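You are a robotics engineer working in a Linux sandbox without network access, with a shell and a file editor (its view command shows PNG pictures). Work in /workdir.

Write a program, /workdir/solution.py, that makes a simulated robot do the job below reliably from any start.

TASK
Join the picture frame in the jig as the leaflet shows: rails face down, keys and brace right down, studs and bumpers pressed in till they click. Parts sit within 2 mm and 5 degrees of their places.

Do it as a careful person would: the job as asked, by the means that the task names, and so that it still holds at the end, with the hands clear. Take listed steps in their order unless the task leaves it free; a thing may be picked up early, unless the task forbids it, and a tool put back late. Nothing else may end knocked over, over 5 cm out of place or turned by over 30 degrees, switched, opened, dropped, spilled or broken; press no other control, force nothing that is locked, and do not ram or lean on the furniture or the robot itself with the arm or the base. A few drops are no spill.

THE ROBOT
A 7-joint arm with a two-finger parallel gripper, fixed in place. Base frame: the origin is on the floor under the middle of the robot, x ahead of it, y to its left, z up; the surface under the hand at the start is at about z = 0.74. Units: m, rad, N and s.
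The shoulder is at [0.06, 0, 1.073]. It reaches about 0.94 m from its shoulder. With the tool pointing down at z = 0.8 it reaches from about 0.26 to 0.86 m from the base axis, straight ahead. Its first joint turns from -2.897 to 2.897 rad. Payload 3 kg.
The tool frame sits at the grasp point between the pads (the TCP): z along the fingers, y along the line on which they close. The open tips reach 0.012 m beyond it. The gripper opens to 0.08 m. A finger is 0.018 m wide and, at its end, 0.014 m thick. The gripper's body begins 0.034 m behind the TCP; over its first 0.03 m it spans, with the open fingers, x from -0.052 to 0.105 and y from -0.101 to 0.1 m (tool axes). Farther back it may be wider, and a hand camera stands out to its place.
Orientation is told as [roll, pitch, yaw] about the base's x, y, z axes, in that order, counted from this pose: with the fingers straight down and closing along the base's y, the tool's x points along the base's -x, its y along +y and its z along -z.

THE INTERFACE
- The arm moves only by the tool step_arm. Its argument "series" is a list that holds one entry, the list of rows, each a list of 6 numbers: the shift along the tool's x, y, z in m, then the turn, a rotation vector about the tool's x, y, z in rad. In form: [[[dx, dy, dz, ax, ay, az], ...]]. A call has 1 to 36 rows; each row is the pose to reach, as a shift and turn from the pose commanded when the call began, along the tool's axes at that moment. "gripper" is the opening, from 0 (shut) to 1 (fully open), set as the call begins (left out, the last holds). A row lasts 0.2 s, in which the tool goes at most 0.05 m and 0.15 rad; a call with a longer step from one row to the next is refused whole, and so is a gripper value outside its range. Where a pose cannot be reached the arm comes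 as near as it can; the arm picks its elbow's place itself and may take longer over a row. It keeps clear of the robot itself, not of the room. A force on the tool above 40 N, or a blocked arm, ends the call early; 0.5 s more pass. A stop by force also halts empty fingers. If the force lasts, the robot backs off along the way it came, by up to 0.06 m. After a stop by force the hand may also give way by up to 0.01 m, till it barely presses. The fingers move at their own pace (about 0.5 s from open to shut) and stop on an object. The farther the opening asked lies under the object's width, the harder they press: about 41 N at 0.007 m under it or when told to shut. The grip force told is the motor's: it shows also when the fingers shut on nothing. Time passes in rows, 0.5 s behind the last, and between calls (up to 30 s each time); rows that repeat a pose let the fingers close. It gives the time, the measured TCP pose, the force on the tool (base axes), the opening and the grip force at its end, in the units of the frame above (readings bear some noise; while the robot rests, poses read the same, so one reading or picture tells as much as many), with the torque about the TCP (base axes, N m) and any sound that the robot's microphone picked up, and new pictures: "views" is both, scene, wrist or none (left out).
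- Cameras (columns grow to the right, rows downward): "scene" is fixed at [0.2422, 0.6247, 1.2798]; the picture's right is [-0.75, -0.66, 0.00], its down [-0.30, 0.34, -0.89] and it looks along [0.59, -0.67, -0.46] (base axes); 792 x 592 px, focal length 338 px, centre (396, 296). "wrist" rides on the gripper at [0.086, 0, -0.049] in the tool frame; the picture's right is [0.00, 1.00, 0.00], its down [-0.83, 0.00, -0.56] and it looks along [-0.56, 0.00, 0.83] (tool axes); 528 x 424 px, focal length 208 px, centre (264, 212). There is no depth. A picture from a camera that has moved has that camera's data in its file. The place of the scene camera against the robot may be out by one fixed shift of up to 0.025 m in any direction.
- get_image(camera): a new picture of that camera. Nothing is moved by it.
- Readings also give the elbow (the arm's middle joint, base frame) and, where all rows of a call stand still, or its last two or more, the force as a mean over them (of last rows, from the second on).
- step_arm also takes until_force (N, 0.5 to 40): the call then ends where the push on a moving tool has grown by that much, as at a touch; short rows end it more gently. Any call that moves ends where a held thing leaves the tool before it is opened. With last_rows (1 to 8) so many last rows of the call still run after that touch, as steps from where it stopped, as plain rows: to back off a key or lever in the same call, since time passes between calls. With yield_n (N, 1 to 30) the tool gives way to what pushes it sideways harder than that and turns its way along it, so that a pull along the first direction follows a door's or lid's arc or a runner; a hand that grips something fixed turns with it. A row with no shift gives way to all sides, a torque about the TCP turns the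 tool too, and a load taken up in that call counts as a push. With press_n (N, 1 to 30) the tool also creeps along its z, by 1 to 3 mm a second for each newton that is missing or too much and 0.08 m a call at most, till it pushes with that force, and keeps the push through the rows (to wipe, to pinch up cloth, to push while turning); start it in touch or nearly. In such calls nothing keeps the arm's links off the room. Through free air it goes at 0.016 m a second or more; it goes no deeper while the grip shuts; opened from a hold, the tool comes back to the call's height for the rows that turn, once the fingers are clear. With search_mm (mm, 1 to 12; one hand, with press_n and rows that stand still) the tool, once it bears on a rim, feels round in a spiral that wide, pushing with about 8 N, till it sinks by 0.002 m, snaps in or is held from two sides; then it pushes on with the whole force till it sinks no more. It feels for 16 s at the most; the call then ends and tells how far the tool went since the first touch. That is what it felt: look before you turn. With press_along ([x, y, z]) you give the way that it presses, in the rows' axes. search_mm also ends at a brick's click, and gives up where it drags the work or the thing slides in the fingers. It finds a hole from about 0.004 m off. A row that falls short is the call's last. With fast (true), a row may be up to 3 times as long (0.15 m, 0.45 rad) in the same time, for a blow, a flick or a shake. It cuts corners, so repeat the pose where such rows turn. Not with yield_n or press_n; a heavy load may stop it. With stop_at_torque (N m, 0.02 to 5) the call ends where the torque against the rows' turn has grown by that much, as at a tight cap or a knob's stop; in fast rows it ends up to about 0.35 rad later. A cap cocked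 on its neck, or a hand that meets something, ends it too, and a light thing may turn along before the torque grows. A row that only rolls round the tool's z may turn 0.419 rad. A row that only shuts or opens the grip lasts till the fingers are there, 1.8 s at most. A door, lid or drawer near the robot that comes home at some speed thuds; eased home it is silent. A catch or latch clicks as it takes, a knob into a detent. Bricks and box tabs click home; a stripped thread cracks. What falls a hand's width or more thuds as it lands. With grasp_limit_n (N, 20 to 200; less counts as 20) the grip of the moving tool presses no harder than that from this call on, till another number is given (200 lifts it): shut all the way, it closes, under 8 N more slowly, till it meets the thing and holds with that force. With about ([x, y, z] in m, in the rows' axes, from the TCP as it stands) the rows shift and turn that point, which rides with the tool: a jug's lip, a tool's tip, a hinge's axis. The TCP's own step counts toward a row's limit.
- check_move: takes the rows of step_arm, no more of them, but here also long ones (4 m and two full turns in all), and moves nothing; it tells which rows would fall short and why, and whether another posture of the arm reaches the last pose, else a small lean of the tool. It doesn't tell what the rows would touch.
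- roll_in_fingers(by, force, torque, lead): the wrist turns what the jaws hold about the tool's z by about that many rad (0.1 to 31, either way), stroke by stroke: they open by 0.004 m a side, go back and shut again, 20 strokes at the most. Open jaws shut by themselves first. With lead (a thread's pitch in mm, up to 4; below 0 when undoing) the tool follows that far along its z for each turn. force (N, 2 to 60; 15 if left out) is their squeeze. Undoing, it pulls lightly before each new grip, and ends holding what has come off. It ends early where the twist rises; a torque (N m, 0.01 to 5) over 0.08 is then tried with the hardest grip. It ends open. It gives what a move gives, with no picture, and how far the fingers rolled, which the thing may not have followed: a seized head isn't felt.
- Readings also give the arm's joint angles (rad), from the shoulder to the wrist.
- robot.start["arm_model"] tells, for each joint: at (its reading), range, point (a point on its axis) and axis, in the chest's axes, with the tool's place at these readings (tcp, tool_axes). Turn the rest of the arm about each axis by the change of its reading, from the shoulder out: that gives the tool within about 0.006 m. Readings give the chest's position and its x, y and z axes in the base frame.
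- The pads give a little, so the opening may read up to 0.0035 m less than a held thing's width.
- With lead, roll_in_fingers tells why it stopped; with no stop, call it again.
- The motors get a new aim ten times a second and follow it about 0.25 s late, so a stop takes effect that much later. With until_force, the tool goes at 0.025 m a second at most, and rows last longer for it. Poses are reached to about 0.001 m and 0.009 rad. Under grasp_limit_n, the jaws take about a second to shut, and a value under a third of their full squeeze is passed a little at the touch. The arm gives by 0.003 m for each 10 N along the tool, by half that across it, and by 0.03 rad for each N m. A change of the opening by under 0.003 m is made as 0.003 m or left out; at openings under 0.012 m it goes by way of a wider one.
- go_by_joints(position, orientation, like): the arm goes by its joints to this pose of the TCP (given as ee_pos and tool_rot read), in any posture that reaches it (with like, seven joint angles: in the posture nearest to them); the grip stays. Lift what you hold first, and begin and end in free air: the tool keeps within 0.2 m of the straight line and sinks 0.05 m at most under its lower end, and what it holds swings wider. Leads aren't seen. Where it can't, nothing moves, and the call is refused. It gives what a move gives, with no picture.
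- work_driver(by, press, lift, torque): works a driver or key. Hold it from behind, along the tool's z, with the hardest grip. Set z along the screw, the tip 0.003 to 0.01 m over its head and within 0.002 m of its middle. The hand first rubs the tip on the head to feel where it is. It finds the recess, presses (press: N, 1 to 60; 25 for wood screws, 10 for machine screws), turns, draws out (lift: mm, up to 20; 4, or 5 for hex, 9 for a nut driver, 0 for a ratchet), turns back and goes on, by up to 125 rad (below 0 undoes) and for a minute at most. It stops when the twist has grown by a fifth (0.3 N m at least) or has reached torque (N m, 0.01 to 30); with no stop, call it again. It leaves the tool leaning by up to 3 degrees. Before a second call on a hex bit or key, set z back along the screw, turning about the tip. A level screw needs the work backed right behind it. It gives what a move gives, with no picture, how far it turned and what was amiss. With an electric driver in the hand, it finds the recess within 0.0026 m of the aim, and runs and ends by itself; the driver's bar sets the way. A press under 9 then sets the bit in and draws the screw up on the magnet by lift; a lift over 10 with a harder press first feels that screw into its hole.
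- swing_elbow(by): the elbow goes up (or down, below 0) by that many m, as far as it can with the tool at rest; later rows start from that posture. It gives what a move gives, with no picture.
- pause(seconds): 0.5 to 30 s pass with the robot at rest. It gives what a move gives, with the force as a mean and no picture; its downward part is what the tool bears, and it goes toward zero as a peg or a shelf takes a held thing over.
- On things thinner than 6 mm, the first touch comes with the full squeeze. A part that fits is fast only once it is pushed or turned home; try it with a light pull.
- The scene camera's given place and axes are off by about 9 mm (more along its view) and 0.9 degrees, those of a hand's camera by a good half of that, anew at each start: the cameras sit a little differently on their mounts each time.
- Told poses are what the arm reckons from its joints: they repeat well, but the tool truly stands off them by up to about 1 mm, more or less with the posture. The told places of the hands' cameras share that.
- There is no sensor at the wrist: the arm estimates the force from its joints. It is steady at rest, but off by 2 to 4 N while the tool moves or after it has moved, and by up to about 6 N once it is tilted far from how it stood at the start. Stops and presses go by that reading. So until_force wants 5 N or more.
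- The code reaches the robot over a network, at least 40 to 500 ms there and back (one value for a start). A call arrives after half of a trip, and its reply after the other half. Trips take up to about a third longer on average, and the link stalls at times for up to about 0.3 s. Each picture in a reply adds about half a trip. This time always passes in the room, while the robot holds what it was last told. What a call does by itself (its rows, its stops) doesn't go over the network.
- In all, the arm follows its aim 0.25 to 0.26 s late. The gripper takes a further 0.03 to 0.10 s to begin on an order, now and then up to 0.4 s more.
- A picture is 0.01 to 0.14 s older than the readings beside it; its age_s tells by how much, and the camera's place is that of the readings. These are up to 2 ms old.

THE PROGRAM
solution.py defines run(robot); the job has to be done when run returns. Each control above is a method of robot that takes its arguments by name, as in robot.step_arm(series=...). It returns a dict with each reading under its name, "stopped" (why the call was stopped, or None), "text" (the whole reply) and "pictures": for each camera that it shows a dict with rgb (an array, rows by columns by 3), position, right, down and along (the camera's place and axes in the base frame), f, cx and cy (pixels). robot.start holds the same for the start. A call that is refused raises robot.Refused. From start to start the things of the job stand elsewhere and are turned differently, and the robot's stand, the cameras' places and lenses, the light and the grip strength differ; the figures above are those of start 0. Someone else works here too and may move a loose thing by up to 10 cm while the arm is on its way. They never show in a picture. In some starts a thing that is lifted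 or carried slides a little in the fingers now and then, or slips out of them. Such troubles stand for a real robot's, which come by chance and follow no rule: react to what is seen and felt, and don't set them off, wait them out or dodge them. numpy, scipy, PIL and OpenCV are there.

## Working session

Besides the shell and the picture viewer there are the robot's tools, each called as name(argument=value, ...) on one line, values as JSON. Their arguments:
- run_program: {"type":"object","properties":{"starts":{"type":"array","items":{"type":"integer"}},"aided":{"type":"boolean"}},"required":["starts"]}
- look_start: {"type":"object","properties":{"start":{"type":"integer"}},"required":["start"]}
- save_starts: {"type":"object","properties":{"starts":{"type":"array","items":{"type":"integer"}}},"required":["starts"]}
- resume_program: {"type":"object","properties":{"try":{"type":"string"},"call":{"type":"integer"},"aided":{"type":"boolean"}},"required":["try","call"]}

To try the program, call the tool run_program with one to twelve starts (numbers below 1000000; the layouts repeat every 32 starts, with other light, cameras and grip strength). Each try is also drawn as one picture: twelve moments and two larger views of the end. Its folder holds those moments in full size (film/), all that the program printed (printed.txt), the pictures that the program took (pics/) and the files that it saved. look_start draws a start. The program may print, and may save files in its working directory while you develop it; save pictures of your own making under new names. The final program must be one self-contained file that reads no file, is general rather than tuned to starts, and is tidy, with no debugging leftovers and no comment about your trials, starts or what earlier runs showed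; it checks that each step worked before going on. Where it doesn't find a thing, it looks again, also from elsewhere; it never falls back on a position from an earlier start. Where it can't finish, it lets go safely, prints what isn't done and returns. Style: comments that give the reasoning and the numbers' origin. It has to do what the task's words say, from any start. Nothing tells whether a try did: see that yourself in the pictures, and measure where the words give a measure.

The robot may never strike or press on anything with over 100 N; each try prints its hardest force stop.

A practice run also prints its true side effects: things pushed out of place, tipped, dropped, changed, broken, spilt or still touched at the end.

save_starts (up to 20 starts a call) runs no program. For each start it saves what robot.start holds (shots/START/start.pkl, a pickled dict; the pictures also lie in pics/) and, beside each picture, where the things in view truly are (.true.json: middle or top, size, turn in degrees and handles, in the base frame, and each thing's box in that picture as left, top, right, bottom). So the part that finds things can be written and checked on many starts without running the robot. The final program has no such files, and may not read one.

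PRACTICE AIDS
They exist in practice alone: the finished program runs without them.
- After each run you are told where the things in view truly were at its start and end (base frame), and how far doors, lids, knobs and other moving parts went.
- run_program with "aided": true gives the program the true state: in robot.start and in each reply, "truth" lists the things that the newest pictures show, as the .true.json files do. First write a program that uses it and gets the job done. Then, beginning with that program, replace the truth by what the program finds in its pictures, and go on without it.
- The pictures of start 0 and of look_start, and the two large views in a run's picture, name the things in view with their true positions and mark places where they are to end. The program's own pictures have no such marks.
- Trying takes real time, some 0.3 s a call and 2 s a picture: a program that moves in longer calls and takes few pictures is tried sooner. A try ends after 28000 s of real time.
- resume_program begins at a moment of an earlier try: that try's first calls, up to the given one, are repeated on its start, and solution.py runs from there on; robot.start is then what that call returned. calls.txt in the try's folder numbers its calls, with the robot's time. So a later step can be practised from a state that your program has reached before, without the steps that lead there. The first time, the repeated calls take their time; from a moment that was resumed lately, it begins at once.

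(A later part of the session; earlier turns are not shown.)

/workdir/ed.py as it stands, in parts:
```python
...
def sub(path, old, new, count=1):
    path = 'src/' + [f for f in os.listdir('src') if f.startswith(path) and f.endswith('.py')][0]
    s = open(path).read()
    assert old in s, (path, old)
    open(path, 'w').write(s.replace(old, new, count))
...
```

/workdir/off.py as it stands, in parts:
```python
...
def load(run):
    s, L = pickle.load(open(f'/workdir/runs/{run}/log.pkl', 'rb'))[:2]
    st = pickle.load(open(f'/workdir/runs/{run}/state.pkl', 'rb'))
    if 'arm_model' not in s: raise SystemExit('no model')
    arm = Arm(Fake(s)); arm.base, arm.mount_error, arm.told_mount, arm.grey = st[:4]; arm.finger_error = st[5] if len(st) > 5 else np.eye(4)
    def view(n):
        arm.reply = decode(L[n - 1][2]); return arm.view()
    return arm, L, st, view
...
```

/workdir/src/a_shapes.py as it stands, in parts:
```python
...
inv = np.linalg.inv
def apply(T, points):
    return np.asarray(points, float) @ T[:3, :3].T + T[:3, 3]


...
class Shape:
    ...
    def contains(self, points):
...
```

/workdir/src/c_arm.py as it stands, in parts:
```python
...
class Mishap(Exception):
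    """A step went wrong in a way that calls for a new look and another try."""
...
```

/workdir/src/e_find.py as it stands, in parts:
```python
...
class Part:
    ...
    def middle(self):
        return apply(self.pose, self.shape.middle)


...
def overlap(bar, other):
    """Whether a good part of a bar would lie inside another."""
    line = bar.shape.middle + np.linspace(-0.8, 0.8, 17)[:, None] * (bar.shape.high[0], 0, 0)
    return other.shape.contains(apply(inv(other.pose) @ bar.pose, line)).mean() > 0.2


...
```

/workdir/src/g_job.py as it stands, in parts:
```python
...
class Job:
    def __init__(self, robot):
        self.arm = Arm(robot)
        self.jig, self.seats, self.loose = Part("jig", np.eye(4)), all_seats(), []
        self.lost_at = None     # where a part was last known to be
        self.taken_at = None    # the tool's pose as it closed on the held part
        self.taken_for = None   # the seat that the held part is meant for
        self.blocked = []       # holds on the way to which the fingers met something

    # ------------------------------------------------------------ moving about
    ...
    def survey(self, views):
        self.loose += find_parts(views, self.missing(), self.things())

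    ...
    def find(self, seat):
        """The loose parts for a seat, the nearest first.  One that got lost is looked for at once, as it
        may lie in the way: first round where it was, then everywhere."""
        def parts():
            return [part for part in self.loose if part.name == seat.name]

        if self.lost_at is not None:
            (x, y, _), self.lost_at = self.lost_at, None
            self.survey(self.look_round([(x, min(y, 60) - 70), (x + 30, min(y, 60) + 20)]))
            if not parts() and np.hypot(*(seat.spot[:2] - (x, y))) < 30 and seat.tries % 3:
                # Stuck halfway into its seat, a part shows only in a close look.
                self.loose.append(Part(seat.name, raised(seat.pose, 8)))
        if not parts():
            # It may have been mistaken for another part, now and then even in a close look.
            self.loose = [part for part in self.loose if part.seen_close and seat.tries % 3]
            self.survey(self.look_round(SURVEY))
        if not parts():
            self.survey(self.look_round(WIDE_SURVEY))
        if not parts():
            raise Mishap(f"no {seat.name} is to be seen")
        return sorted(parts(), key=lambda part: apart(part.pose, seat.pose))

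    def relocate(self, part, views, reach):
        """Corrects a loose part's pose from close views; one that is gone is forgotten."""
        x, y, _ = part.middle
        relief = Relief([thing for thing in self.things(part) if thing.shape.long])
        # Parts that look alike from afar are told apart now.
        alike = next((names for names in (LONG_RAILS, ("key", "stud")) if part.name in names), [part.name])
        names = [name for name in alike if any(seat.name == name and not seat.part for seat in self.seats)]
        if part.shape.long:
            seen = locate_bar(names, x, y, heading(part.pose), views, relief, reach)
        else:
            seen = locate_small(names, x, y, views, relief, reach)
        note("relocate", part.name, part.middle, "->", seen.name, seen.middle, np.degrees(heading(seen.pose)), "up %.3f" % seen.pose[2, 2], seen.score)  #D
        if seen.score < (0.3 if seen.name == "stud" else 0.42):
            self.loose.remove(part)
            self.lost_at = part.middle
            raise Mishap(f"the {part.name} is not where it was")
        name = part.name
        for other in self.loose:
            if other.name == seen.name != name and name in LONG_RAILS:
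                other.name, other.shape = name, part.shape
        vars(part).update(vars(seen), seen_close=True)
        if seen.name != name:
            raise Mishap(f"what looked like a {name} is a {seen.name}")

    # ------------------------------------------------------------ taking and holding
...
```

```bash
cd /workdir && cat tile.py | head -40; cat off.py; python3 - <<'E'
import pickle,numpy as np
ck=pickle.load(open('runs/020_start49/ck.pkl','rb'))
for c in (194,202,207,209):
    d=pickle.loads(ck[c]); print(c,[(n,T[:3,3].round()) for n,T in d['loose']])
E
python3 tile.py 020_start49:205 020_start49:206 020_start49:207 020_start49:195
```

```text
"""tile.py run:call[:x,y,z][:size] ... -> /tmp/m.png"""
from off import *
tiles = []; cache = {}
for a in sys.argv[1:]:
    p = a.split(':'); run = p[0]
    if run not in cache: cache[run] = load(run)
    arm, L, st, view = cache[run]; v = view(int(p[1]))
    size = int(p[3]) if len(p) > 3 else 110
    c = v.project(np.array(p[2].split(','), float)) if len(p) > 2 and p[2] not in ('', 'h') else np.array([264., 290.]) if len(p) > 2 and p[2] == 'h' else None
    if c is None: im = cv2.resize(bgr(v), (400, 320), interpolation=cv2.INTER_AREA)
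    else: im = cv2.resize(cv2.getRectSubPix(bgr(v), (size, size), tuple(c)), (320, 320), interpolation=cv2.INTER_CUBIC)
    cv2.putText(im, run[9:] + ':' + p[1], (3, 14), 0, 0.5, (255, 255, 0), 1); tiles.append(im)
rows = [np.hstack(tiles[i:i + 4]) for i in range(0, len(tiles), 4)]; W = max(r.shape[1] for r in rows)
cv2.imwrite('/tmp/m.png', np.vstack([np.pad(r, ((0, 0), (0, W - r.shape[1]), (0, 0))) for r in rows]))
"""offline helpers"""
import pickle, glob, sys, time
exec(open('/workdir/solution.py').read())
class Fake:
    def __init__(s, start): s.start = start
def decode(r):
    r = dict(r); r['pictures'] = {c: {**p, 'rgb': cv2.imdecode(p['rgb'], 1)} for c, p in r['pictures'].items()}
    return r
def load(run):
    s, L = pickle.load(open(f'/workdir/runs/{run}/log.pkl', 'rb'))[:2]
    st = pickle.load(open(f'/workdir/runs/{run}/state.pkl', 'rb'))
    if 'arm_model' not in s: raise SystemExit('no model')
    arm = Arm(Fake(s)); arm.base, arm.mount_error, arm.told_mount, arm.grey = st[:4]; arm.finger_error = st[5] if len(st) > 5 else np.eye(4)
    def view(n):
        arm.reply = decode(L[n - 1][2]); return arm.view()
    return arm, L, st, view
def truth(arm, L, upto=None):
    out = {}
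    for _, _, r in L[:upto]:
        for t in r.get('truth', []):
            c = apply(arm.base, 1e3 * np.array(t['centre']))
            out[(t['name'], tuple(np.round(c / 5)))] = (t['name'], c, np.radians(t['yaw']) + heading(arm.base), t['tilt'])
    return list(out.values())
RUNS = ['008_start1', '008_start6', '010_start2', '010_start7', '010_start11', '010_start12', '010_start21']
def bgr(v): return np.ascontiguousarray(np.uint8(v.rgb[..., ::-1]))
194 [('stud', array([273., -58.,  -0.])), ('stud', array([ 223., -135.,    8.])), ('bumper', array([-193., -117.,   21.])), ('bumper', array([-243., -117.,   21.]))]
202 [('stud', array([273., -58.,  -0.])), ('bumper', array([-193., -117.,   21.])), ('bumper', array([-243., -117.,   21.]))]
207 [('stud', array([277., -54.,   8.])), ('bumper', array([-193., -117.,   21.])), ('bumper', array([-243., -117.,   21.])), ('stud', array([277., -54.,   8.]))]
209 [('stud', array([277., -54.,   8.])), ('bumper', array([-193., -117.,   21.])), ('bumper', array([-243., -117.,   21.])), ('stud', array([277., -54.,   8.]))]
```

```bash
cd /workdir && cat src/e_*.py
```

```text
# ---------------------------------------------------------------- finding the parts

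WORK_AREA = (-680, -420, 620, 420)


class Part:
    def __init__(self, name, T, score=1.0):
        self.name, self.shape, self.pose, self.score = name, SHAPES[name], T, score
        self.seen_close = False

    @property
    def middle(self):
        return apply(self.pose, self.shape.middle)


class Relief:
    """Height map of the fixed things and of some parts, a cell a millimetre."""

    def __init__(self, parts):
        x0, y0, x1, y1 = WORK_AREA
        self.origin = np.array([x0, y0])
        self.top = np.full((y1 - y0, x1 - x0), TABLE_Z, np.float32)
        self._grown = {}
        for shape in (BOARD, BLOCKS):
            self._add(shape, np.eye(4))
        for part in parts:
            self._add(part.shape, part.pose)

    def _add(self, shape, T):
        for k, corners in enumerate(shape.corners):
            corners = apply(T, corners) - (*self.origin, 0)
            left, top = np.maximum(np.int32(corners[:, :2].min(0)) - 1, 0)
            right, bottom = np.maximum(np.int32(corners[:, :2].max(0)) + 3, 0)
            window = self.top[top:bottom, left:right]
            if not window.size:
                continue
            covered = shape.paint(np.zeros(window.shape, np.uint8), k, corners[:, :2] - (left, top))
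            x, y, height = corners[corners[:, 2].argmax()]
            if abs(T[2, 2]) > 0.8:
                v, u = np.indices(window.shape)
                height = np.minimum(height, height - ((u + left - x) * T[0, 2]
                                                      + (v + top - y) * T[1, 2]) / T[2, 2])
            np.maximum(window, height, out=window, where=covered > 0, casting="unsafe")

    def height(self, points, margin=0):
        """The greatest height within `margin` of each point."""
        if margin not in self._grown:
            brush = cv2.getStructuringElement(cv2.MORPH_ELLIPSE, (2 * margin + 1,) * 2)
            self._grown[margin] = cv2.dilate(self.top, brush)
        cells = np.clip(np.rint(points[..., :2] - self.origin), 0, np.array(self.top.shape[::-1]) - 1)
        return self._grown[margin][np.int32(cells[..., 1]), np.int32(cells[..., 0])]

    def clears(self, points, margin, gap):
        return np.all(self.height(points, margin) < points[:, 2] - gap)

    def room(self, tool, opening):
        """How many mm the fingers have to spare sideways; 0 if any of the hand would touch."""
        body = apply(tool, HAND_BODY)
        if not self.clears(body, 5, 2) or near_leaflet(body, 0):
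            return 0
        finger = FINGER + (0, opening / 2, 0)
        fingers = apply(tool, np.vstack([finger, finger * (1, -1, 1)]))
        return next((margin for margin in (5, 3, 2, 1) if self.clears(fingers, margin, 0.8)), 0)

    def lay(self, shape, T, off_centre=0.0):
        """The pose in which a bar comes to rest if it is let down level: its weight lowest."""
        grid = np.array(list(itertools.product(*(
            np.linspace(a + 1, b - 1, n) for a, b, n in zip(shape.low, shape.high, (58, 7, 4))))))
        points = apply(T, grid[shape.contains(grid)])
        middle = apply(T, shape.middle + (off_centre, 0, 0))
        under = apply(T, shape.vertices)[:, 2].min()
        lift = self.height(points) - under
        low = points[:, 2] < under + 1.5
        arms = np.c_[np.ones(len(points)), points[:, :2] - middle[:2]]
        z, gx, gy = optimize.linprog([1, 0, 0], -arms[low], -lift[low],
                                     bounds=[(None, None), (-0.3, 0.3), (-0.3, 0.3)]).x
        return pose(*middle + z * UP, (gy, -gx, 0)) @ pose(*-middle) @ T


def near_leaflet(points, margin):
    x, y, z = points.T
    face = np.minimum(TABLE_Z + (y + margin / 5 - LEAFLET_Y) * LEAFLET_SLOPE, LEAFLET_Z)
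    return np.any((np.abs(x) < LEAFLET_X + 5 + margin) & (z < face + 5))


def resting(name, x, y, z, yaw, attitude):
    """Pose of a part, turned by `attitude` from its proper way up, on level ground at z."""
    shape = SHAPES[name]
    T = flat(x, y, 0, yaw) @ attitude @ pose(*-shape.middle)
    return raised(T, z - apply(T, shape.vertices)[:, 2].min())


UPRIGHT, LYING, ON_SIDE, UPSIDE_DOWN = np.eye(4), pitched(-PI / 2), pose(turn=(PI / 2, 0, 0)), pitched(PI)
LEANING = pitched(-0.93)        # a bumper may rest on its rim and the tip of its pin


def shifts_within(reach, step, axes=((1, 0, 0), (0, 1, 0))):
    steps = np.arange(-int(reach / step), int(reach / step) + 1) * step
    return np.array(list(itertools.product(steps, steps))) @ np.array(axes, float)


def best_fit(guesses, views, reach, count=4):
    """The likeliest among (name, pose) guesses, each tried within `reach` and then refined."""
    scale = np.mean([view.eye[2] / view.f for view in views])
    shifts, tried = shifts_within(reach, max(2 * scale, reach / 8)), []
    for name, T in guesses:
        scores = likeness(name, T, views, shifts, blur=2.2)
        tried.append((scores.max(), name, pose(*shifts[scores.argmax()]) @ T))
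    parts = []
    for _, name, T in sorted(tried, key=lambda t: -t[0]):
        if sum(part.name == name for part in parts) < count:
            T = refine(name, T, views)
            parts.append(Part(name, T, likeness(name, T, views)[0]))
    note("  fit", *['%s %.2f %.1f,' % (p.name[:3], p.score, p.pose[2, 2]) for p in parts])  #D
    return max(parts, key=lambda part: part.score)


def refine(name, T, views):
    """A resting part's pose is free on the ground; its height and lean are nearly known."""
    upward = np.abs(T[2, :3]) > 0.7
    leaning = np.abs(T[2, :3]).max() < 0.9995
    shift = np.where(upward, 2.0 if leaning else 0.5, 3.0)
    turn = np.where(upward, 0.15, 0.04 if leaning else 0.004)
    if SHAPES[name].round:
        turn[2] = 1e-4
    return fit_edges(SHAPES[name], T, views, np.r_[shift, turn], (4, 2.5, 1.5, 1.5), False)[0]


def locate_bar(names, x, y, yaw, views, relief, reach):
    """A rail or the brace about there, either way round."""
    name, guesses = names[0], []
    for turn in (0, PI)[:1 if name == "brace" else 2]:
        level = resting(name, x, y, 0, yaw + turn, UPRIGHT)
        # Over an edge a bar may have tipped either way.
        lays = [relief.lay(SHAPES[name], level, off) for off in (-reach, reach)]
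        lays = lays[:1 if np.allclose(*lays, atol=0.01) else 2]
        if name == "brace" and relief.height(np.array([x, y]), 5) >= PLATE_Z:
            # In the jig it may lie across the rails, or with one end sunk in a pocket.
            lays += [flat(x, y, FRAME_Z + 14 - 65 * abs(tilt), yaw) @ pitched(tilt) for tilt in (0, -0.09, 0.09)]
        for T in lays:
            guesses += [(name, T @ flat(0, 0, 0, a)) for a in np.arange(-2, 3) * reach / 400]
    part = best_fit(guesses, views, reach)
    if len(names) > 1:
        part.name = "bottom rail" if has_holes(part.pose, views) else "plain rail"
        part.shape = SHAPES[part.name]
    return part


def has_holes(T, views):
    """Whether a long rail shows dark spots where the bottom rail has its holes."""
    darkness = []
    for view, hole in itertools.product(views, SHAPES["bottom rail"].holes):
        points = apply(T, np.c_[np.vstack([circle(1.5, 8), circle(8, 8)]) + hole, np.zeros(16)])
        if view.sees(points).all():
            u, v = np.int32(view.project(points) + 0.5).T
            light = view.tints()[2][v, u]
            darkness.append(np.median(light[8:]) - light[:8].mean())
    note("  holes", np.array(darkness))  #D
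    return len(darkness) > 0 and np.mean(darkness) > 0.2


def locate_small(names, x, y, views, relief, reach):
    """A key, stud or bumper about there, whichever way up."""
    guesses = []
    around = relief.height(shifts_within(reach, reach / 2) + (x, y, 0))
    for name, z in itertools.product(names, np.unique(np.round(around))):
        if name == "key":
            ways = [(a, yaw) for a in (UPRIGHT, ON_SIDE, LYING) for yaw in np.arange(12) * PI / 12]
        else:
            ways = [(UPRIGHT, 0), (UPSIDE_DOWN, 0)] + [(LYING, yaw) for yaw in np.arange(30) * PI / 15]
            ways += [(LEANING, yaw) for yaw in np.arange(20) * PI / 10 if name == "bumper"]
        guesses += [(name, resting(name, x, y, z, yaw, attitude)) for attitude, yaw in ways]
    for name, hole in itertools.product(set(names) - {"key"}, HOLDER_HOLES):
        if np.hypot(x - hole[0], y - hole[1]) < reach + 4:
            guesses.append((name, resting(name, *hole, HOLDER_Z - 9, 0, UPRIGHT)))
    return best_fit(guesses, views, reach, 6)


def locate_held(name, held, view):
    """A held part's pose in the tool's frame, and its score.

    Between the pads it can only shift in their plane and turn about the line between them.
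    One view hardly tells how far off it is, so a slide is taken to go downward, unless the
    camera looks that way.  The pads' grooves keep a round part from turning.
    """
    shape, tool = SHAPES[name], view.tool
    middle = tool @ pose(z=5)
    ray, down = -apply(inv(middle), view.eye), -tool[2, :3]
    ray, down = np.arctan2(ray[0], ray[2]), np.arctan2(down[0], down[2])
    pivot = middle @ pitched(down if abs(np.sin(down - ray)) > 0.5 else ray + PI / 2)
    shifts, tried = np.arange(-6, 12, 0.5)[:, None] * pivot[:3, 2], []
    for turn in [0] if shape.round else np.arange(-12, 13) * (0.015 if shape.long else 0.05):
        T = pivot @ pitched(turn) @ inv(pivot) @ tool @ held
        scores = likeness(name, T, [view], shifts, 2.0, held=True)
        tried.append((scores.max() - 0.1 * abs(turn), pose(*shifts[scores.argmax()]) @ T))
    spread = (0.7 if shape.long else 0.1, 0.2, 3, 0.003, 0.003 if shape.round else 0.1, 0.003)
    poses = [tool @ held] + [fit_edges(shape, T, [view], spread, rim_only=False, held=True, pivot=pivot)[0]
                             for T in (tool @ held, max(tried, key=lambda t: t[0])[1])]
    scores = [likeness(name, T, [view], held=True)[0] for T in poses]
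    # The more a pose differs from the expected one, the better it has to fit.
    best = np.argmax(np.subtract(scores, (0, 0.12, 0.25)))
    note("  held", np.array(scores), best)  #D
    return inv(tool) @ poses[best], scores[best]


def seen_from_above(views, images, z, cell, known):
    """The mean of the views' images on a plane, without what the known things cover.

    Steep views count most, since they show things of any height at their true place.
    """
    x, y = np.meshgrid(np.arange(WORK_AREA[0], WORK_AREA[2], cell),
                       np.arange(WORK_AREA[1], WORK_AREA[3], cell))
    total, weight = 0, 0
    for view, image in zip(views, images):
        hidden = sum(np.float32(view.silhouette(*thing)) for thing in known) + np.zeros(image.shape)
        cv2.fillConvexPoly(hidden, cv2.convexHull(np.int32(view.project(LEAFLET).clip(-1e4, 1e4))), 1)
        hidden = np.float32(cv2.dilate(hidden, np.ones((3, 3))) > 0)
        laid, valid = view.from_above(image, WORK_AREA, z, cell)
        valid *= 1 - view.from_above(hidden, WORK_AREA, z, cell)[0]
        slant = np.hypot(x - view.eye[0], y - view.eye[1]) / view.eye[2]
        valid = valid * (slant < 1.5) / (1 + slant ** 2) ** 3
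        total, weight = total + laid * valid, weight + valid
    return np.float32(total / (weight + 1e-6)), np.float32(weight > 0.01)


def peaks(score, cell, least, spacing, count):
    """Places (x, y, row, column) of the highest separate maxima of a map of the work area."""
    score, found = score.copy(), []
    while len(found) < count and score.max() > least:
        row, column = np.unravel_index(score.argmax(), score.shape)
        found.append((WORK_AREA[0] + cell * column, WORK_AREA[1] + cell * row, row, column))
        cv2.circle(score, (int(column), int(row)), int(spacing / cell), -1, -1)
    return found


def find_board(views):
    """The green board's pose, which is the working frame unless the jig has been moved."""
    green, valid = seen_from_above(views, [view.colour("green") for view in views], 0, 5.0, [])
    score, angle = match_outline(green, valid, [BOARD.prisms[0][0]], 5.0, np.radians(np.arange(-30, 31)), 25)
    x, y, row, column = peaks(score, 5.0, -2, 5, 1)[0]
    T, found, count = fit_edges(BOARD, flat(x, y, 0, angle[row, column]), views,
                                (5, 5, 0.01, 1e-4, 1e-4, 0.02), (5, 3, 1.5))
    note("board", twist(T)[:2], np.degrees(heading(T)), score.max(), found, count)  #D
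    return T if found > 0.5 else np.eye(4)


def nearest_views(views, x, y, count=3):
    point = np.array([[x, y, 10.0]])
    seeing = [view for view in views if view.sees(point, 10)[0]] or views
    return sorted(seeing, key=lambda view: np.linalg.norm(view.eye - point))[:count]


def overlap(bar, other):
    """Whether a good part of a bar would lie inside another."""
    line = bar.shape.middle + np.linspace(-0.8, 0.8, 17)[:, None] * (bar.shape.high[0], 0, 0)
    return other.shape.contains(apply(inv(other.pose) @ bar.pose, line)).mean() > 0.2


def find_parts(views, wanted, known):
    """Looks for the wanted parts (names, with repeats) in views from high up."""
    wanted, found = list(wanted), []

    def cover(names=PARTS):
        return [(part.shape, part.pose) for part in known + found if part.name in names]

    def accept(part, least):
        note("found", part.name, part.middle, np.degrees(heading(part.pose)), "up %.2f" % part.pose[2, 2], part.score, part.score > least)  #D
        if part.score > least:
            wanted.remove(part.name)
            found.append(part)
        return part.score > least

    # The best fits are taken first, long before short, as a short outline also matches a piece of
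    # a longer part.  The second round is for bars that touch or lie on those of the first.
    for least in (0.55, 0.4):
        wood, valid = seen_from_above(views, [view.colour("wood") for view in views], 16, 3.0,
                                      cover() + [(BLOCKS, np.eye(4))])
        relief, bars = Relief(known + found), []
        for kind in (LONG_RAILS, ("short rail",), ("brace",)):
            if names := [name for name in kind if name in wanted]:
                score, angle = match_outline(wood, valid, [SHAPES[kind[0]].prisms[0][0]], 3.0,
                                             np.radians(np.arange(0, 180 if "brace" in kind else 360, 4)), 14)
                bars += [locate_bar(names, x, y, angle[row, column], nearest_views(views, x, y), relief, 10)
                         for x, y, row, column in peaks(score, 3.0, 0.3, 45, 7)]
        for bar in sorted(bars, key=lambda bar: -bar.score - bar.shape.high[0] / 400):
            if bar.name in LONG_RAILS and bar.name not in wanted:
                bar = Part(LONG_RAILS[bar.name == LONG_RAILS[0]], bar.pose, bar.score)
            if bar.name in wanted and not any(overlap(bar, other) for other in found):
                accept(bar, least)
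    relief = Relief(known + found)
    # Rails have spots of their own, so only a part that is nowhere else is looked for on them.
    for names, on_rails in itertools.product((("key", "stud"), ("bumper",)), (False, True)):
        if not (candidates := [name for name in names if name in wanted]):
            continue
        images = [view.bright_spots() if "bumper" in names else view.colour("yellow") for view in views]
        spots = seen_from_above(views, images, 12, 2.0, cover(names if on_rails else PARTS))[0]
        spots = cv2.GaussianBlur(spots, (0, 0), 2.5)
        spots -= cv2.GaussianBlur(spots, (0, 0), 8)
        parts = [locate_small(candidates, x, y, nearest_views(views, x, y, 2), relief, 9)
                 for x, y, _, _ in peaks(spots, 2.0, 0.25 if on_rails else 0.08, 20, 10)]
        for part in sorted(parts, key=lambda part: -part.score):
            # Glinting brass shows no clean edges from afar, unlike the matt keys.
            if part.name == "key" and (part.score < 0.5 or "key" not in wanted) and "stud" in wanted:
                ground = relief.height(part.middle)
                part = Part("stud", resting("stud", *part.middle[:2], ground, 0, LYING), min(part.score, 0.2))
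            if part.name in wanted:
                accept(part, 0.1 if part.name == "stud" else 0.45)
    return found
```

View /tmp/m.png

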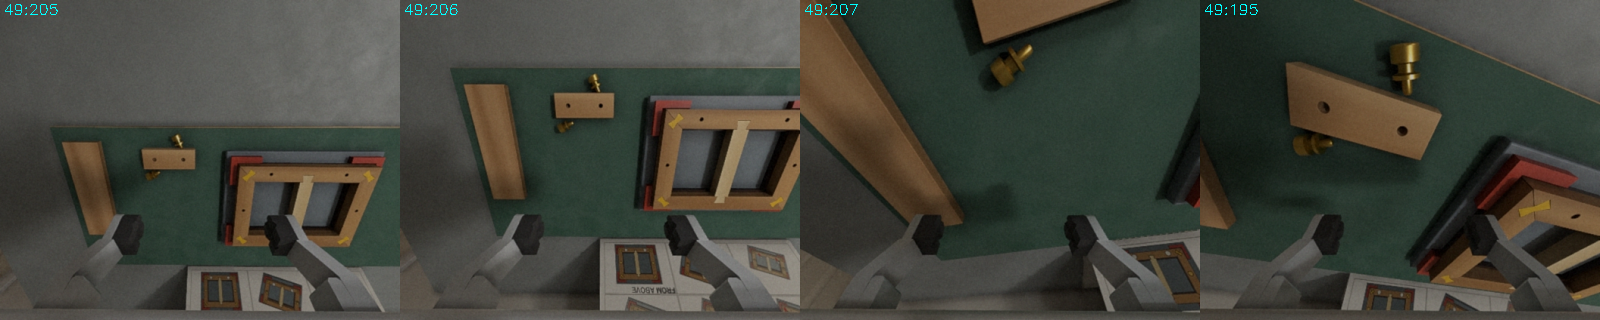

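```bash
cd /workdir && cat ed.py && python3 - <<'E'
from ed import *
sub('g_', '''            (x, y, _), self.lost_at = self.lost_at, None
            self.survey(''', '''            (x, y, _), self.lost_at = self.lost_at, None
            # Its like nearby, known only from afar, would be taken for it; they are found anew too.
            self.loose = [part for part in self.loose if part.seen_close or part not in parts()
                          or np.hypot(*(part.middle[:2] - (x, y))) > 120]
            self.survey(''')
sub('g_', '''        vars(part).update(vars(seen), seen_close=True)
''', '''        vars(part).update(vars(seen), seen_close=True)
        # Two parts in one place are one part that was found twice.
        self.loose = [other for other in self.loose if other is part or not overlap(part, other)]
''')
sub('e_', '''def overlap(bar, other):
    """Whether a good part of a bar would lie inside another."""
    line = bar.shape.middle + np.linspace(-0.8, 0.8, 17)[:, None] * (bar.shape.high[0], 0, 0)
    return other.shape.contains(apply(inv(other.pose) @ bar.pose, line)).mean() > 0.2
''', '''def overlap(part, other):
    """Whether a good deal of a part would lie inside another."""
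    if not (part.shape.long or other.shape.long):
        return np.linalg.norm(part.middle - other.middle) < 11      # none is thinner than that
    if not part.shape.long:
        return False
    line = part.shape.middle + np.linspace(-0.8, 0.8, 17)[:, None] * (part.shape.high[0], 0, 0)
    return other.shape.contains(apply(inv(other.pose) @ part.pose, line)).mean() > 0.2
''')
sub('g_', '''            self.blocked = []
            raise Mishap(f"there is no room''', '''            # What seems to be in the way may not be there, so the whole spot is looked at afresh.
            self.blocked, self.lost_at = [], part.middle
            self.loose = [other for other in self.loose if np.linalg.norm(other.middle - part.middle) > 60]
            raise Mishap(f"there is no room''')
E
cat src/a_*.py src/c_*.py
```

```text
import os; os.chdir('/workdir')
def sub(path, old, new, count=1):
    path = 'src/' + [f for f in os.listdir('src') if f.startswith(path) and f.endswith('.py')][0]
    s = open(path).read()
    assert old in s, (path, old)
    open(path, 'w').write(s.replace(old, new, count))
def between(path, start, end, new):
    path = 'src/' + [f for f in os.listdir('src') if f.startswith(path) and f.endswith('.py')][0]
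    s = open(path).read(); a = s.index(start); b = s.index(end, a) if end else len(s)
    open(path, 'w').write(s[:a] + new + s[b:])
"""Joins the picture frame in the jig, in the leaflet's order: long rails, short rails,
keys, brace, studs, bumpers.

Lengths are in mm.  Once the jig is found, all poses are 4x4 matrices in the jig's frame:
origin under its middle on the green board, x along its long side, y away from the robot.
"""
import itertools

import cv2
import numpy as np
from scipy import ndimage, optimize
from scipy.spatial.transform import Rotation

PI = np.pi
UP = np.array([0.0, 0.0, 1.0])


# ---------------------------------------------------------------- poses

def pose(x=0.0, y=0.0, z=0.0, turn=(0.0, 0.0, 0.0)):
    T = np.eye(4)
    T[:3, :3] = cv2.Rodrigues(np.array(turn, float))[0]
    T[:3, 3] = x, y, z
    return T


def flat(x, y, z, yaw):
    return pose(x, y, z, (0, 0, yaw))


def pitched(angle):
    return pose(turn=(0, angle, 0))


def twist(T):
    """Shift and rotation vector of a pose."""
    return np.r_[T[:3, 3], Rotation.from_matrix(T[:3, :3]).as_rotvec()]


def untwist(t):
    return pose(*t[:3], t[3:6])


inv = np.linalg.inv


def apply(T, points):
    return np.asarray(points, float) @ T[:3, :3].T + T[:3, 3]


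def raised(T, dz):
    return pose(z=dz) @ T


def heading(T):
    return np.arctan2(T[1, 0], T[0, 0])


def apart(A, B):
    """Horizontal distance between two poses."""
    return np.hypot(*(A[:2, 3] - B[:2, 3]))


def wrap(angle, low=-PI):
    return (angle - low) % (2 * PI) + low


def ramp(value, zero, one):
    return np.clip((value - zero) / (one - zero), 0, 1)


# ---------------------------------------------------------------- the parts

class Shape:
    """A union of prisms (anticlockwise outline, lower z, upper z) with points along its edges."""

    def __init__(self, prisms, holes=(), spacing=1.5):
        self.prisms = [(np.array(o, float), z0, z1) for o, z0, z1 in prisms]
        self.holes = list(holes)
        self.corners = [np.vstack([np.c_[o, np.full(len(o), z)] for z in (z0, z1)])
                        for o, z0, z1 in self.prisms]
        self.vertices = np.vstack(self.corners)
        self.low, self.high = self.vertices.min(0), self.vertices.max(0)
        self.middle = np.array([0, 0, (self.low[2] + self.high[2]) / 2])
        self.long = self.high[0] > 50
        self.round = len(self.prisms[0][0]) == len(circle(1))
        rows = []
        for k, (outline, z0, z1) in enumerate(self.prisms):
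            rows += self._edge_rows(outline, z0, z1, spacing, k == 0)
        for x, y in self.holes:
            rows += [r for r in self._edge_rows(circle(HOLE_R, 16)[::-1] + (x, y), -9, 0, 9, True)
                     if r[-1]]
        # Each point has its tangent, the normals of the two faces that meet there, and the
        # way across the second face.  `rim` marks the outline of the top face.
        self.points, self.tangents, self.normal, self.other, self.across, self.rim = (
            np.array(column) for column in zip(*rows))

    @staticmethod
    def _edge_rows(outline, z0, z1, spacing, is_top):
        ring = np.c_[outline, np.zeros(len(outline))]
        sides = np.roll(ring, -1, 0) - ring
        lengths = np.linalg.norm(sides, axis=1)
        normals = np.cross(sides / lengths[:, None], UP)
        rows = []
        for i, (start, side, length) in enumerate(zip(ring, sides, lengths)):
            # Long straight sides get fewer points, so that the short ones count in a fit.
            count = int(np.clip(length / spacing - 1, 1, 6 + length / 6))
            for s in np.arange(1, count + 1) / (count + 1):
                for z, sign in ((z1, 1), (z0, -1)):
                    rows.append((start + s * side + z * UP, side / length, sign * UP, normals[i],
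                                 -sign * (z1 - z0) * UP, is_top and sign > 0))
            count = int(np.clip((z1 - z0) / spacing - 1, 1, 5))
            for s in np.arange(1, count + 1) / (count + 1):
                rows.append((start + (z0 + s * (z1 - z0)) * UP, UP, normals[i - 1], normals[i],
                             0 * UP, False))
        return rows

    def paint(self, mask, k, uv):
        """Fills the region that prism k covers, given its corners' places in the mask."""
        uv, n = np.rint(np.clip(uv, -1e4, 1e4) * 16).astype(np.int32), len(self.prisms[k][0])
        if self.round:
            faces = [cv2.convexHull(uv)]
        else:
            faces = [uv[:n], uv[n:]] + [uv[[i, (i + 1) % n, (i + 1) % n + n, i + n]] for i in range(n)]
        for face in faces:
            cv2.fillPoly(mask, [face], 255, shift=4)
        return mask

    def contains(self, points):
        found = np.zeros(points.shape[:-1], bool)
        for outline, z0, z1 in self.prisms:
            level = (points[..., 2] > z0) & (points[..., 2] < z1)
            x, y = points[level][:, :1], points[level][:, 1:2]
            (ax, ay), (bx, by) = outline.T, np.roll(outline, 1, 0).T
            crossed = ((ay > y) != (by > y)) & (x < ax + (y - ay) * (bx - ax) / (by - ay + 1e-12))
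            found[level] |= crossed.sum(1) % 2 == 1
        return found


def circle(radius, count=20):
    angles = np.arange(count) * 2 * PI / count
    return radius * np.c_[np.cos(angles), np.sin(angles)]


def oblong(length, width, x=0.0, y=0.0):
    return np.array([(1, -1), (1, 1), (-1, 1), (-1, -1)]) * (length / 2, width / 2) + (x, y)


def rail_shape(half, brace_pocket, holes):
    """Back up, y toward the middle of the frame: a back of 27 x 14 on a face of 32 x 7."""
    along, inward = np.array([-1, 1]) / 2 ** 0.5, np.array([-1, -1]) / 2 ** 0.5
    neck = np.array([half - 16, 2.5])
    right = [(half, -13.5), neck - 3.3 * along, neck - 5.83 * along + 10.3 * inward,
             neck + 5.83 * along + 10.3 * inward, neck + 3.3 * along, (half - 27, 13.5)]
    if brace_pocket:
        right += [(6.35, 13.5), (9.35, 0.7)]
    right = np.array(right)
    face = [(half, -13.5), (half - 32, 18.5), (32 - half, 18.5), (-half, -13.5)]
    return Shape([(np.vstack([right, right[::-1] * (-1, 1)]), -14, 0), (face, -21, -14)], holes)


def corner_outline(sx, sy):
    outline = np.array([(127.4, 97.4), (75.4, 97.4), (75.4, 87.4), (117.4, 87.4), (117.4, 45.4),
                        (127.4, 45.4)]) * (sx, sy)
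    return outline[::sx * sy]


# Sizes as measured in calibrated hand-camera pictures.  A part's origin is the middle of the
# face that ends up on top.
HOLE_R = 3.1
BRACE_END = np.array([(57.6, -11), (57.6, -6.05), (70.5, -9.05), (70.5, 9.05), (57.6, 6.05),
                      (57.6, 11)])
SHAPES = {
    "bottom rail": rail_shape(115, True, [(-62, 0), (62, 0)]),
    "plain rail": rail_shape(115, True, []),
    "short rail": rail_shape(85, False, [(0, 0)]),
    "key": Shape([([(10, -5.5), (10, 5.5), (0, 3), (-10, 5.5), (-10, -5.5), (0, -3)], -14, 0)]),
    "brace": Shape([(np.vstack([BRACE_END, -BRACE_END]), -14, 0)]),
    "stud": Shape([(circle(7.8), -7.8, 0), (circle(4.4), -13.3, -7.8), (circle(7.8), -16, -13.3),
                   (circle(2.8, 12), -24.6, -16)]),
    "bumper": Shape([(circle(9), -11.6, 0), (circle(2.8, 12), -20.6, -11.6)]),
}
PARTS = tuple(SHAPES)
LONG_RAILS = ("plain rail", "bottom rail")
MATERIAL = {"key": "yellow", "stud": "yellow", "bumper": "white"}

# Heights over the green board.
TABLE_Z, PLATE_Z, CORNER_Z, FRAME_Z, HOLDER_Z = -9.0, 12.0, 21.0, 33.0, 14.0
BOARD = Shape([(oblong(880, 330, 0, 20), TABLE_Z, 0)], spacing=20)
CORNER_SIGNS = [(-1, -1), (1, -1), (1, 1), (-1, 1)]
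CORNERS = [Shape([(corner_outline(*signs), PLATE_Z, CORNER_Z)], spacing=3) for signs in CORNER_SIGNS]
SHAPES["jig"] = Shape([corner.prisms[0] for corner in CORNERS] + [(oblong(270, 210), 0, PLATE_Z)], spacing=3)
# The two holders for studs and bumpers, and the block for the keys.
BLOCKS = Shape([(oblong(90, 36, 235, -90), 0, HOLDER_Z), (oblong(90, 36, -240, -90), 0, HOLDER_Z),
                (oblong(60, 200, 385, -20), 0, 12)], spacing=99)
HOLDER_HOLES = [(210, -90), (260, -90), (-215, -90), (-265, -90)]
# The leaflet is a wedge behind the jig: y of its foot, half its width, its slope, its height.
LEAFLET_Y, LEAFLET_X, LEAFLET_SLOPE, LEAFLET_Z = 192.0, 210.0, 1.4, 256.0
LEAFLET = np.array([(side * LEAFLET_X, y, z) for side in (-1, 1) for y, z in
                    ((LEAFLET_Y, TABLE_Z), (390, TABLE_Z), (380, LEAFLET_Z))])


def hand_boxes(opening):
    """Lower and upper corners of boxes round the fingers, in the tool's frame."""
    boxes = []
    for side in (-1, 1):
        for x, inner, outer, z0, z1 in ((9, 0, 14.5, -6, 12.3), (10, 4, 21, -16, -6),
                                        (10.5, 4, 27, -40, -16)):
            y0, y1 = sorted((side * (opening / 2 + inner), side * (opening / 2 + outer)))
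            boxes.append(((-x, y0, z0), (x, y1, z1)))
    return np.array(boxes + [((-24, -101, -100), (24, 101, -34))], float)


def box_corners(low, high):
    return np.array(list(itertools.product(*zip(low, high))), float)


def box_points(low, high, spacing):
    """Points over the faces of a box."""
    grid = np.array(list(itertools.product(*(np.linspace(a, b, int(abs(b - a) / spacing) + 2)
                                             for a, b in zip(low, high)))))
    return grid[np.any((grid == low) | (grid == high), 1)]


FINGER = np.vstack([box_points(low, high, spacing)
                    for (low, high), spacing in zip(hand_boxes(0)[3:6], (2.5, 5, 6))])
# The gripper's body, the housing behind it, the camera and the wrist.  The sizes are those
# given, with the corners that come down first on a tilted hand.
HAND_BODY = np.vstack([box_points(*box) for box in (
    ((-24, -101, -44), (24, 101, -34), 8), ((-52, -101, -60), (-24, 101, -45), 9),
    ((60, -16, -60), (97, 16, -49), 8), ((97, -16, -75), (106, 16, -60), 8),
    ((-55, -101, -100), (35, 101, -75), 25), ((-75, -75, -260), (75, 75, -120), 40))])


# ---------------------------------------------------------------- the arm

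FINGERS_DOWN = np.diag([-1.0, 1.0, -1.0, 1.0])
TIP = 12.0          # the fingertips lie this far beyond the TCP
# The last joint's range, less a margin, as the hand's heading off the arm's own direction.
YAW_RANGE = (-1.9, 3.5)
STRETCH = 713.0     # shoulder to wrist; the arm is straight at 719


class Mishap(Exception):
    """A step went wrong in a way that calls for a new look and another try."""


def hand(x, y, z, yaw, tilt=0.0):
    """Tool pose with the camera behind as seen along `yaw`; a positive tilt lifts the camera."""
    return flat(x, y, z, yaw) @ pitched(tilt) @ FINGERS_DOWN


def yaw_of(tool):
    return np.arctan2(-tool[0, 1], tool[1, 1])


class Arm:
    """The robot's controls in the working frame."""

    def __init__(self, robot):
        self.robot, self.reply = robot, robot.start
        self.base = np.eye(4)
        self.grey = None
        self.model = {key: np.array(value) for key, value in robot.start["arm_model"].items()}
        self.chest = pose(*1e3 * np.array(robot.start["chest position"]))
        self.chest[:3, :3] = np.array(robot.start["chest axes"]).T
        # How the camera and the fingers truly sit against their told poses.
        self.mount_error, self.finger_error = np.eye(4), np.eye(4)
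        self.told_mount = inv(self.tool) @ camera_pose(robot.start["pictures"]["wrist"])
        self.load = None        # the held part's shape and its pose in the tool's frame
        self.clicked = False

    @property
    def tool(self):
        T = pose(*1e3 * np.array(self.reply["ee_pos"]))
        T[:3, :3] = Rotation.from_euler("xyz", self.reply["tool_rot"]).as_matrix()
        return self.base @ T @ FINGERS_DOWN @ self.finger_error

    @property
    def shoulder(self):
        return apply(self.base @ self.chest, 1e3 * self.model["point"][0])

    @property
    def opening(self):
        return 1e3 * self.reply["grip_width"]

    @property
    def stopped(self):
        return self.reply["stopped"] or ""

    @property
    def mount(self):
        return inv(self.finger_error) @ self.told_mount @ self.mount_error

    def view(self):
        """The hand camera's picture of the last reply, or a new one."""
        pictures = self.reply.get("pictures") or self.robot.get_image(camera="wrist")["pictures"]
        camera = self.base @ camera_pose(pictures["wrist"]) @ self.mount_error
        view = View(pictures["wrist"], camera, camera @ inv(self.mount), self.opening, self.grey)
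        if self.load:
            view.load = self.load[0], view.tool @ self.load[1]
        return view

    def bearing(self, point):
        x, y = np.subtract(point[:2], self.shoulder[:2])
        return np.arctan2(y, x)

    def wrist_yaw(self, tool):
        """The hand's heading off the arm's direction, cut in the middle of what it can't reach."""
        return wrap(yaw_of(tool) - self.bearing(tool[:3, 3]), np.mean(YAW_RANGE) - PI)

    def stretch(self, tool):
        """Shoulder to wrist, which is 207 behind the TCP and 88 beside the tool's axis."""
        way = self.shoulder - apply(tool, (0, 0, -207))
        along = way @ tool[:3, 2]
        return np.hypot(along, np.sqrt(way @ way - along ** 2) - 88)

    def joints_for(self, tool):
        """Joint angles that reach a pose with the elbow straight up, or None."""
        goal, model = inv(self.base @ self.chest) @ tool, self.model
        rest = pose(*1e3 * model["tcp"])
        rest[:3, :3] = model["tool_axes"].T
        x, y = goal[:2, 3] - 1e3 * model["point"][0, :2]
        q = np.array([np.arctan2(y, x), 0.6, 0, 1.7, 0, 1.1, -self.wrist_yaw(tool)])
        for _ in range(25):
            T, lines = np.eye(4), []
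            for angle, point, axis in zip(q - model["at"], 1e3 * model["point"], model["axis"]):
                lines.append((apply(T, point), T[:3, :3] @ axis))
                T = T @ pose(*point, angle * axis) @ pose(*-point)
            T = T @ rest
            error = np.r_[(goal - T)[:3, 3] / 300, twist(goal @ inv(T))[3:]]
            if np.linalg.norm(error) < 2e-3:
                low, high = model["range"].T
                return q if np.all((q > low + 0.12) & (q < high - 0.12)) else None
            points, axes = np.array(lines).transpose(1, 0, 2)
            J = np.c_[np.cross(axes, T[:3, 3] - points) / 300, axes].T
            J[:, 2] = 0
            step = J.T @ np.linalg.solve(J @ J.T + 1e-4 * np.eye(6), error)
            q += step * min(1, 0.4 / np.abs(step).max())
        return None

    def reaches(self, tool):
        """Within reach and, if tilted, clear of the straight wrist, where the arm follows badly."""
        q = self.joints_for(tool) if self.stretch(tool) < STRETCH else None
        return q is not None and (q[5] > 0.25 or tool[2, 2] < -0.98)

    def elbow_astray(self):
        """Straight moves let the elbow wander off, till joints run out."""
        return abs(self.reply["joint angles"][2]) > 0.35

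    def raise_elbow(self):
        tool, q = self.tool, self.joints_for(self.tool)
        if q is None or not self.elbow_astray():
            return
        tool = inv(self.base) @ tool @ FINGERS_DOWN
        try:
            self.reply = self.robot.go_by_joints(
                position=(tool[:3, 3] / 1e3).tolist(), like=q.tolist(),
                orientation=Rotation.from_matrix(tool[:3, :3]).as_euler("xyz").tolist())
            note("  elbow", q, self.reply["joint angles"], self.stopped)  #D
        except self.robot.Refused as refusal:
            note("  elbow refused", refusal)  #D
            pass

    def run(self, poses, opening=None, look=False, **options):
        """Goes through poses, one a row.  Rows count from the measured pose, which takes out
        the arm's standing error."""
        if opening is not None:
            options["gripper"] = float(np.clip(opening / 80, 0, 1))
        start, told = self.finger_error @ inv(self.tool), inv(self.finger_error)
        rows = [(twist(start @ T @ told) * (1e-3, 1e-3, 1e-3, 1, 1, 1)).tolist() for T in poses]
        try:
            self.reply = self.robot.step_arm(series=[rows], views="wrist" if look else "none", **options)
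        except self.robot.Refused as refusal:
            raise Mishap(f"a move was refused: {refusal}") from refusal
        self.clicked |= any(word in str(self.reply.get("heard")) for word in ("snap", "click"))
        note("  run", len(rows), twist(poses[-1])[:3], "->", twist(self.tool)[:3], self.reply["contact_force"], round(self.opening, 1), {k: v for k, v in options.items() if k != "press_along"}, self.stopped[:50], [(k, v) for k, v in self.reply.items() if k not in STD and not k.startswith("stop")])  #D

    def line(self, start, goal, step, turn=0.13):
        """Poses from start to goal, turning the hand the way round that its joint allows."""
        way = goal[:3, 3] - start[:3, 3]
        yaw = (self.wrist_yaw(goal) - self.wrist_yaw(start)
               + wrap(self.bearing(goal[:3, 3]) - self.bearing(start[:3, 3])))
        lean = twist(inv(flat(0, 0, 0, yaw) @ start) @ goal)[3:]
        count = int(max(np.linalg.norm(way) / step, (abs(yaw) + np.linalg.norm(lean)) / turn)) + 1
        poses = []
        for s in np.arange(1, count + 1) / count:
            T = flat(0, 0, 0, s * yaw) @ start @ pose(turn=s * lean)
            T[:3, 3] = start[:3, 3] + s * way
            poses.append(T)
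        return poses

    def move(self, *goals, step=40.0, rest=0, look=False, **options):
        """Moves straight from goal to goal, `step` mm a row.  False if it was stopped."""
        poses = [self.tool]
        for goal in goals:
            poses += self.line(poses[-1], goal, step)
        # A picture may be 0.14 s older than the readings: the arm has to be at rest by then.
        poses = poses[1:] + poses[-1:] * max(rest, 2 * look)
        while poses:
            # Calls are cut so that no row turns by more than half a turn from their start.
            turned = np.cumsum([np.linalg.norm(twist(inv(a) @ b)[3:])
                                for a, b in zip([self.tool] + poses, poses[:36])])
            count = int(np.sum(turned < 3.0))
            self.run(poses[:count], look=look and count == len(poses), **options)
            poses = poses[count:]
            if self.stopped:
                return False
        return True

    def travel(self, goal, height, **options):
        """Goes to a pose by way of a safe height of the TCP."""
        here = self.tool
        way = [raised(T, height - T[2, 3]) for T in (here, goal) if T[2, 3] < height - 1]
        return self.move(*way, goal, **options)

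    def camera_at(self, x, y, z, yaw, tilt=0.0):
        """Tool pose that puts the camera at a point, or as near to it as the arm reaches."""
        tool = hand(0, 0, 0, yaw, tilt)
        tool[:3, 3] = (x, y, z) - (tool @ self.mount)[:3, 3]
        bearing = self.bearing(tool[:3, 3])
        for _ in range(100):
            if self.stretch(tool) > STRETCH - 12:
                tool = pose(-5 * np.cos(bearing), -5 * np.sin(bearing)) @ tool
        return tool
```

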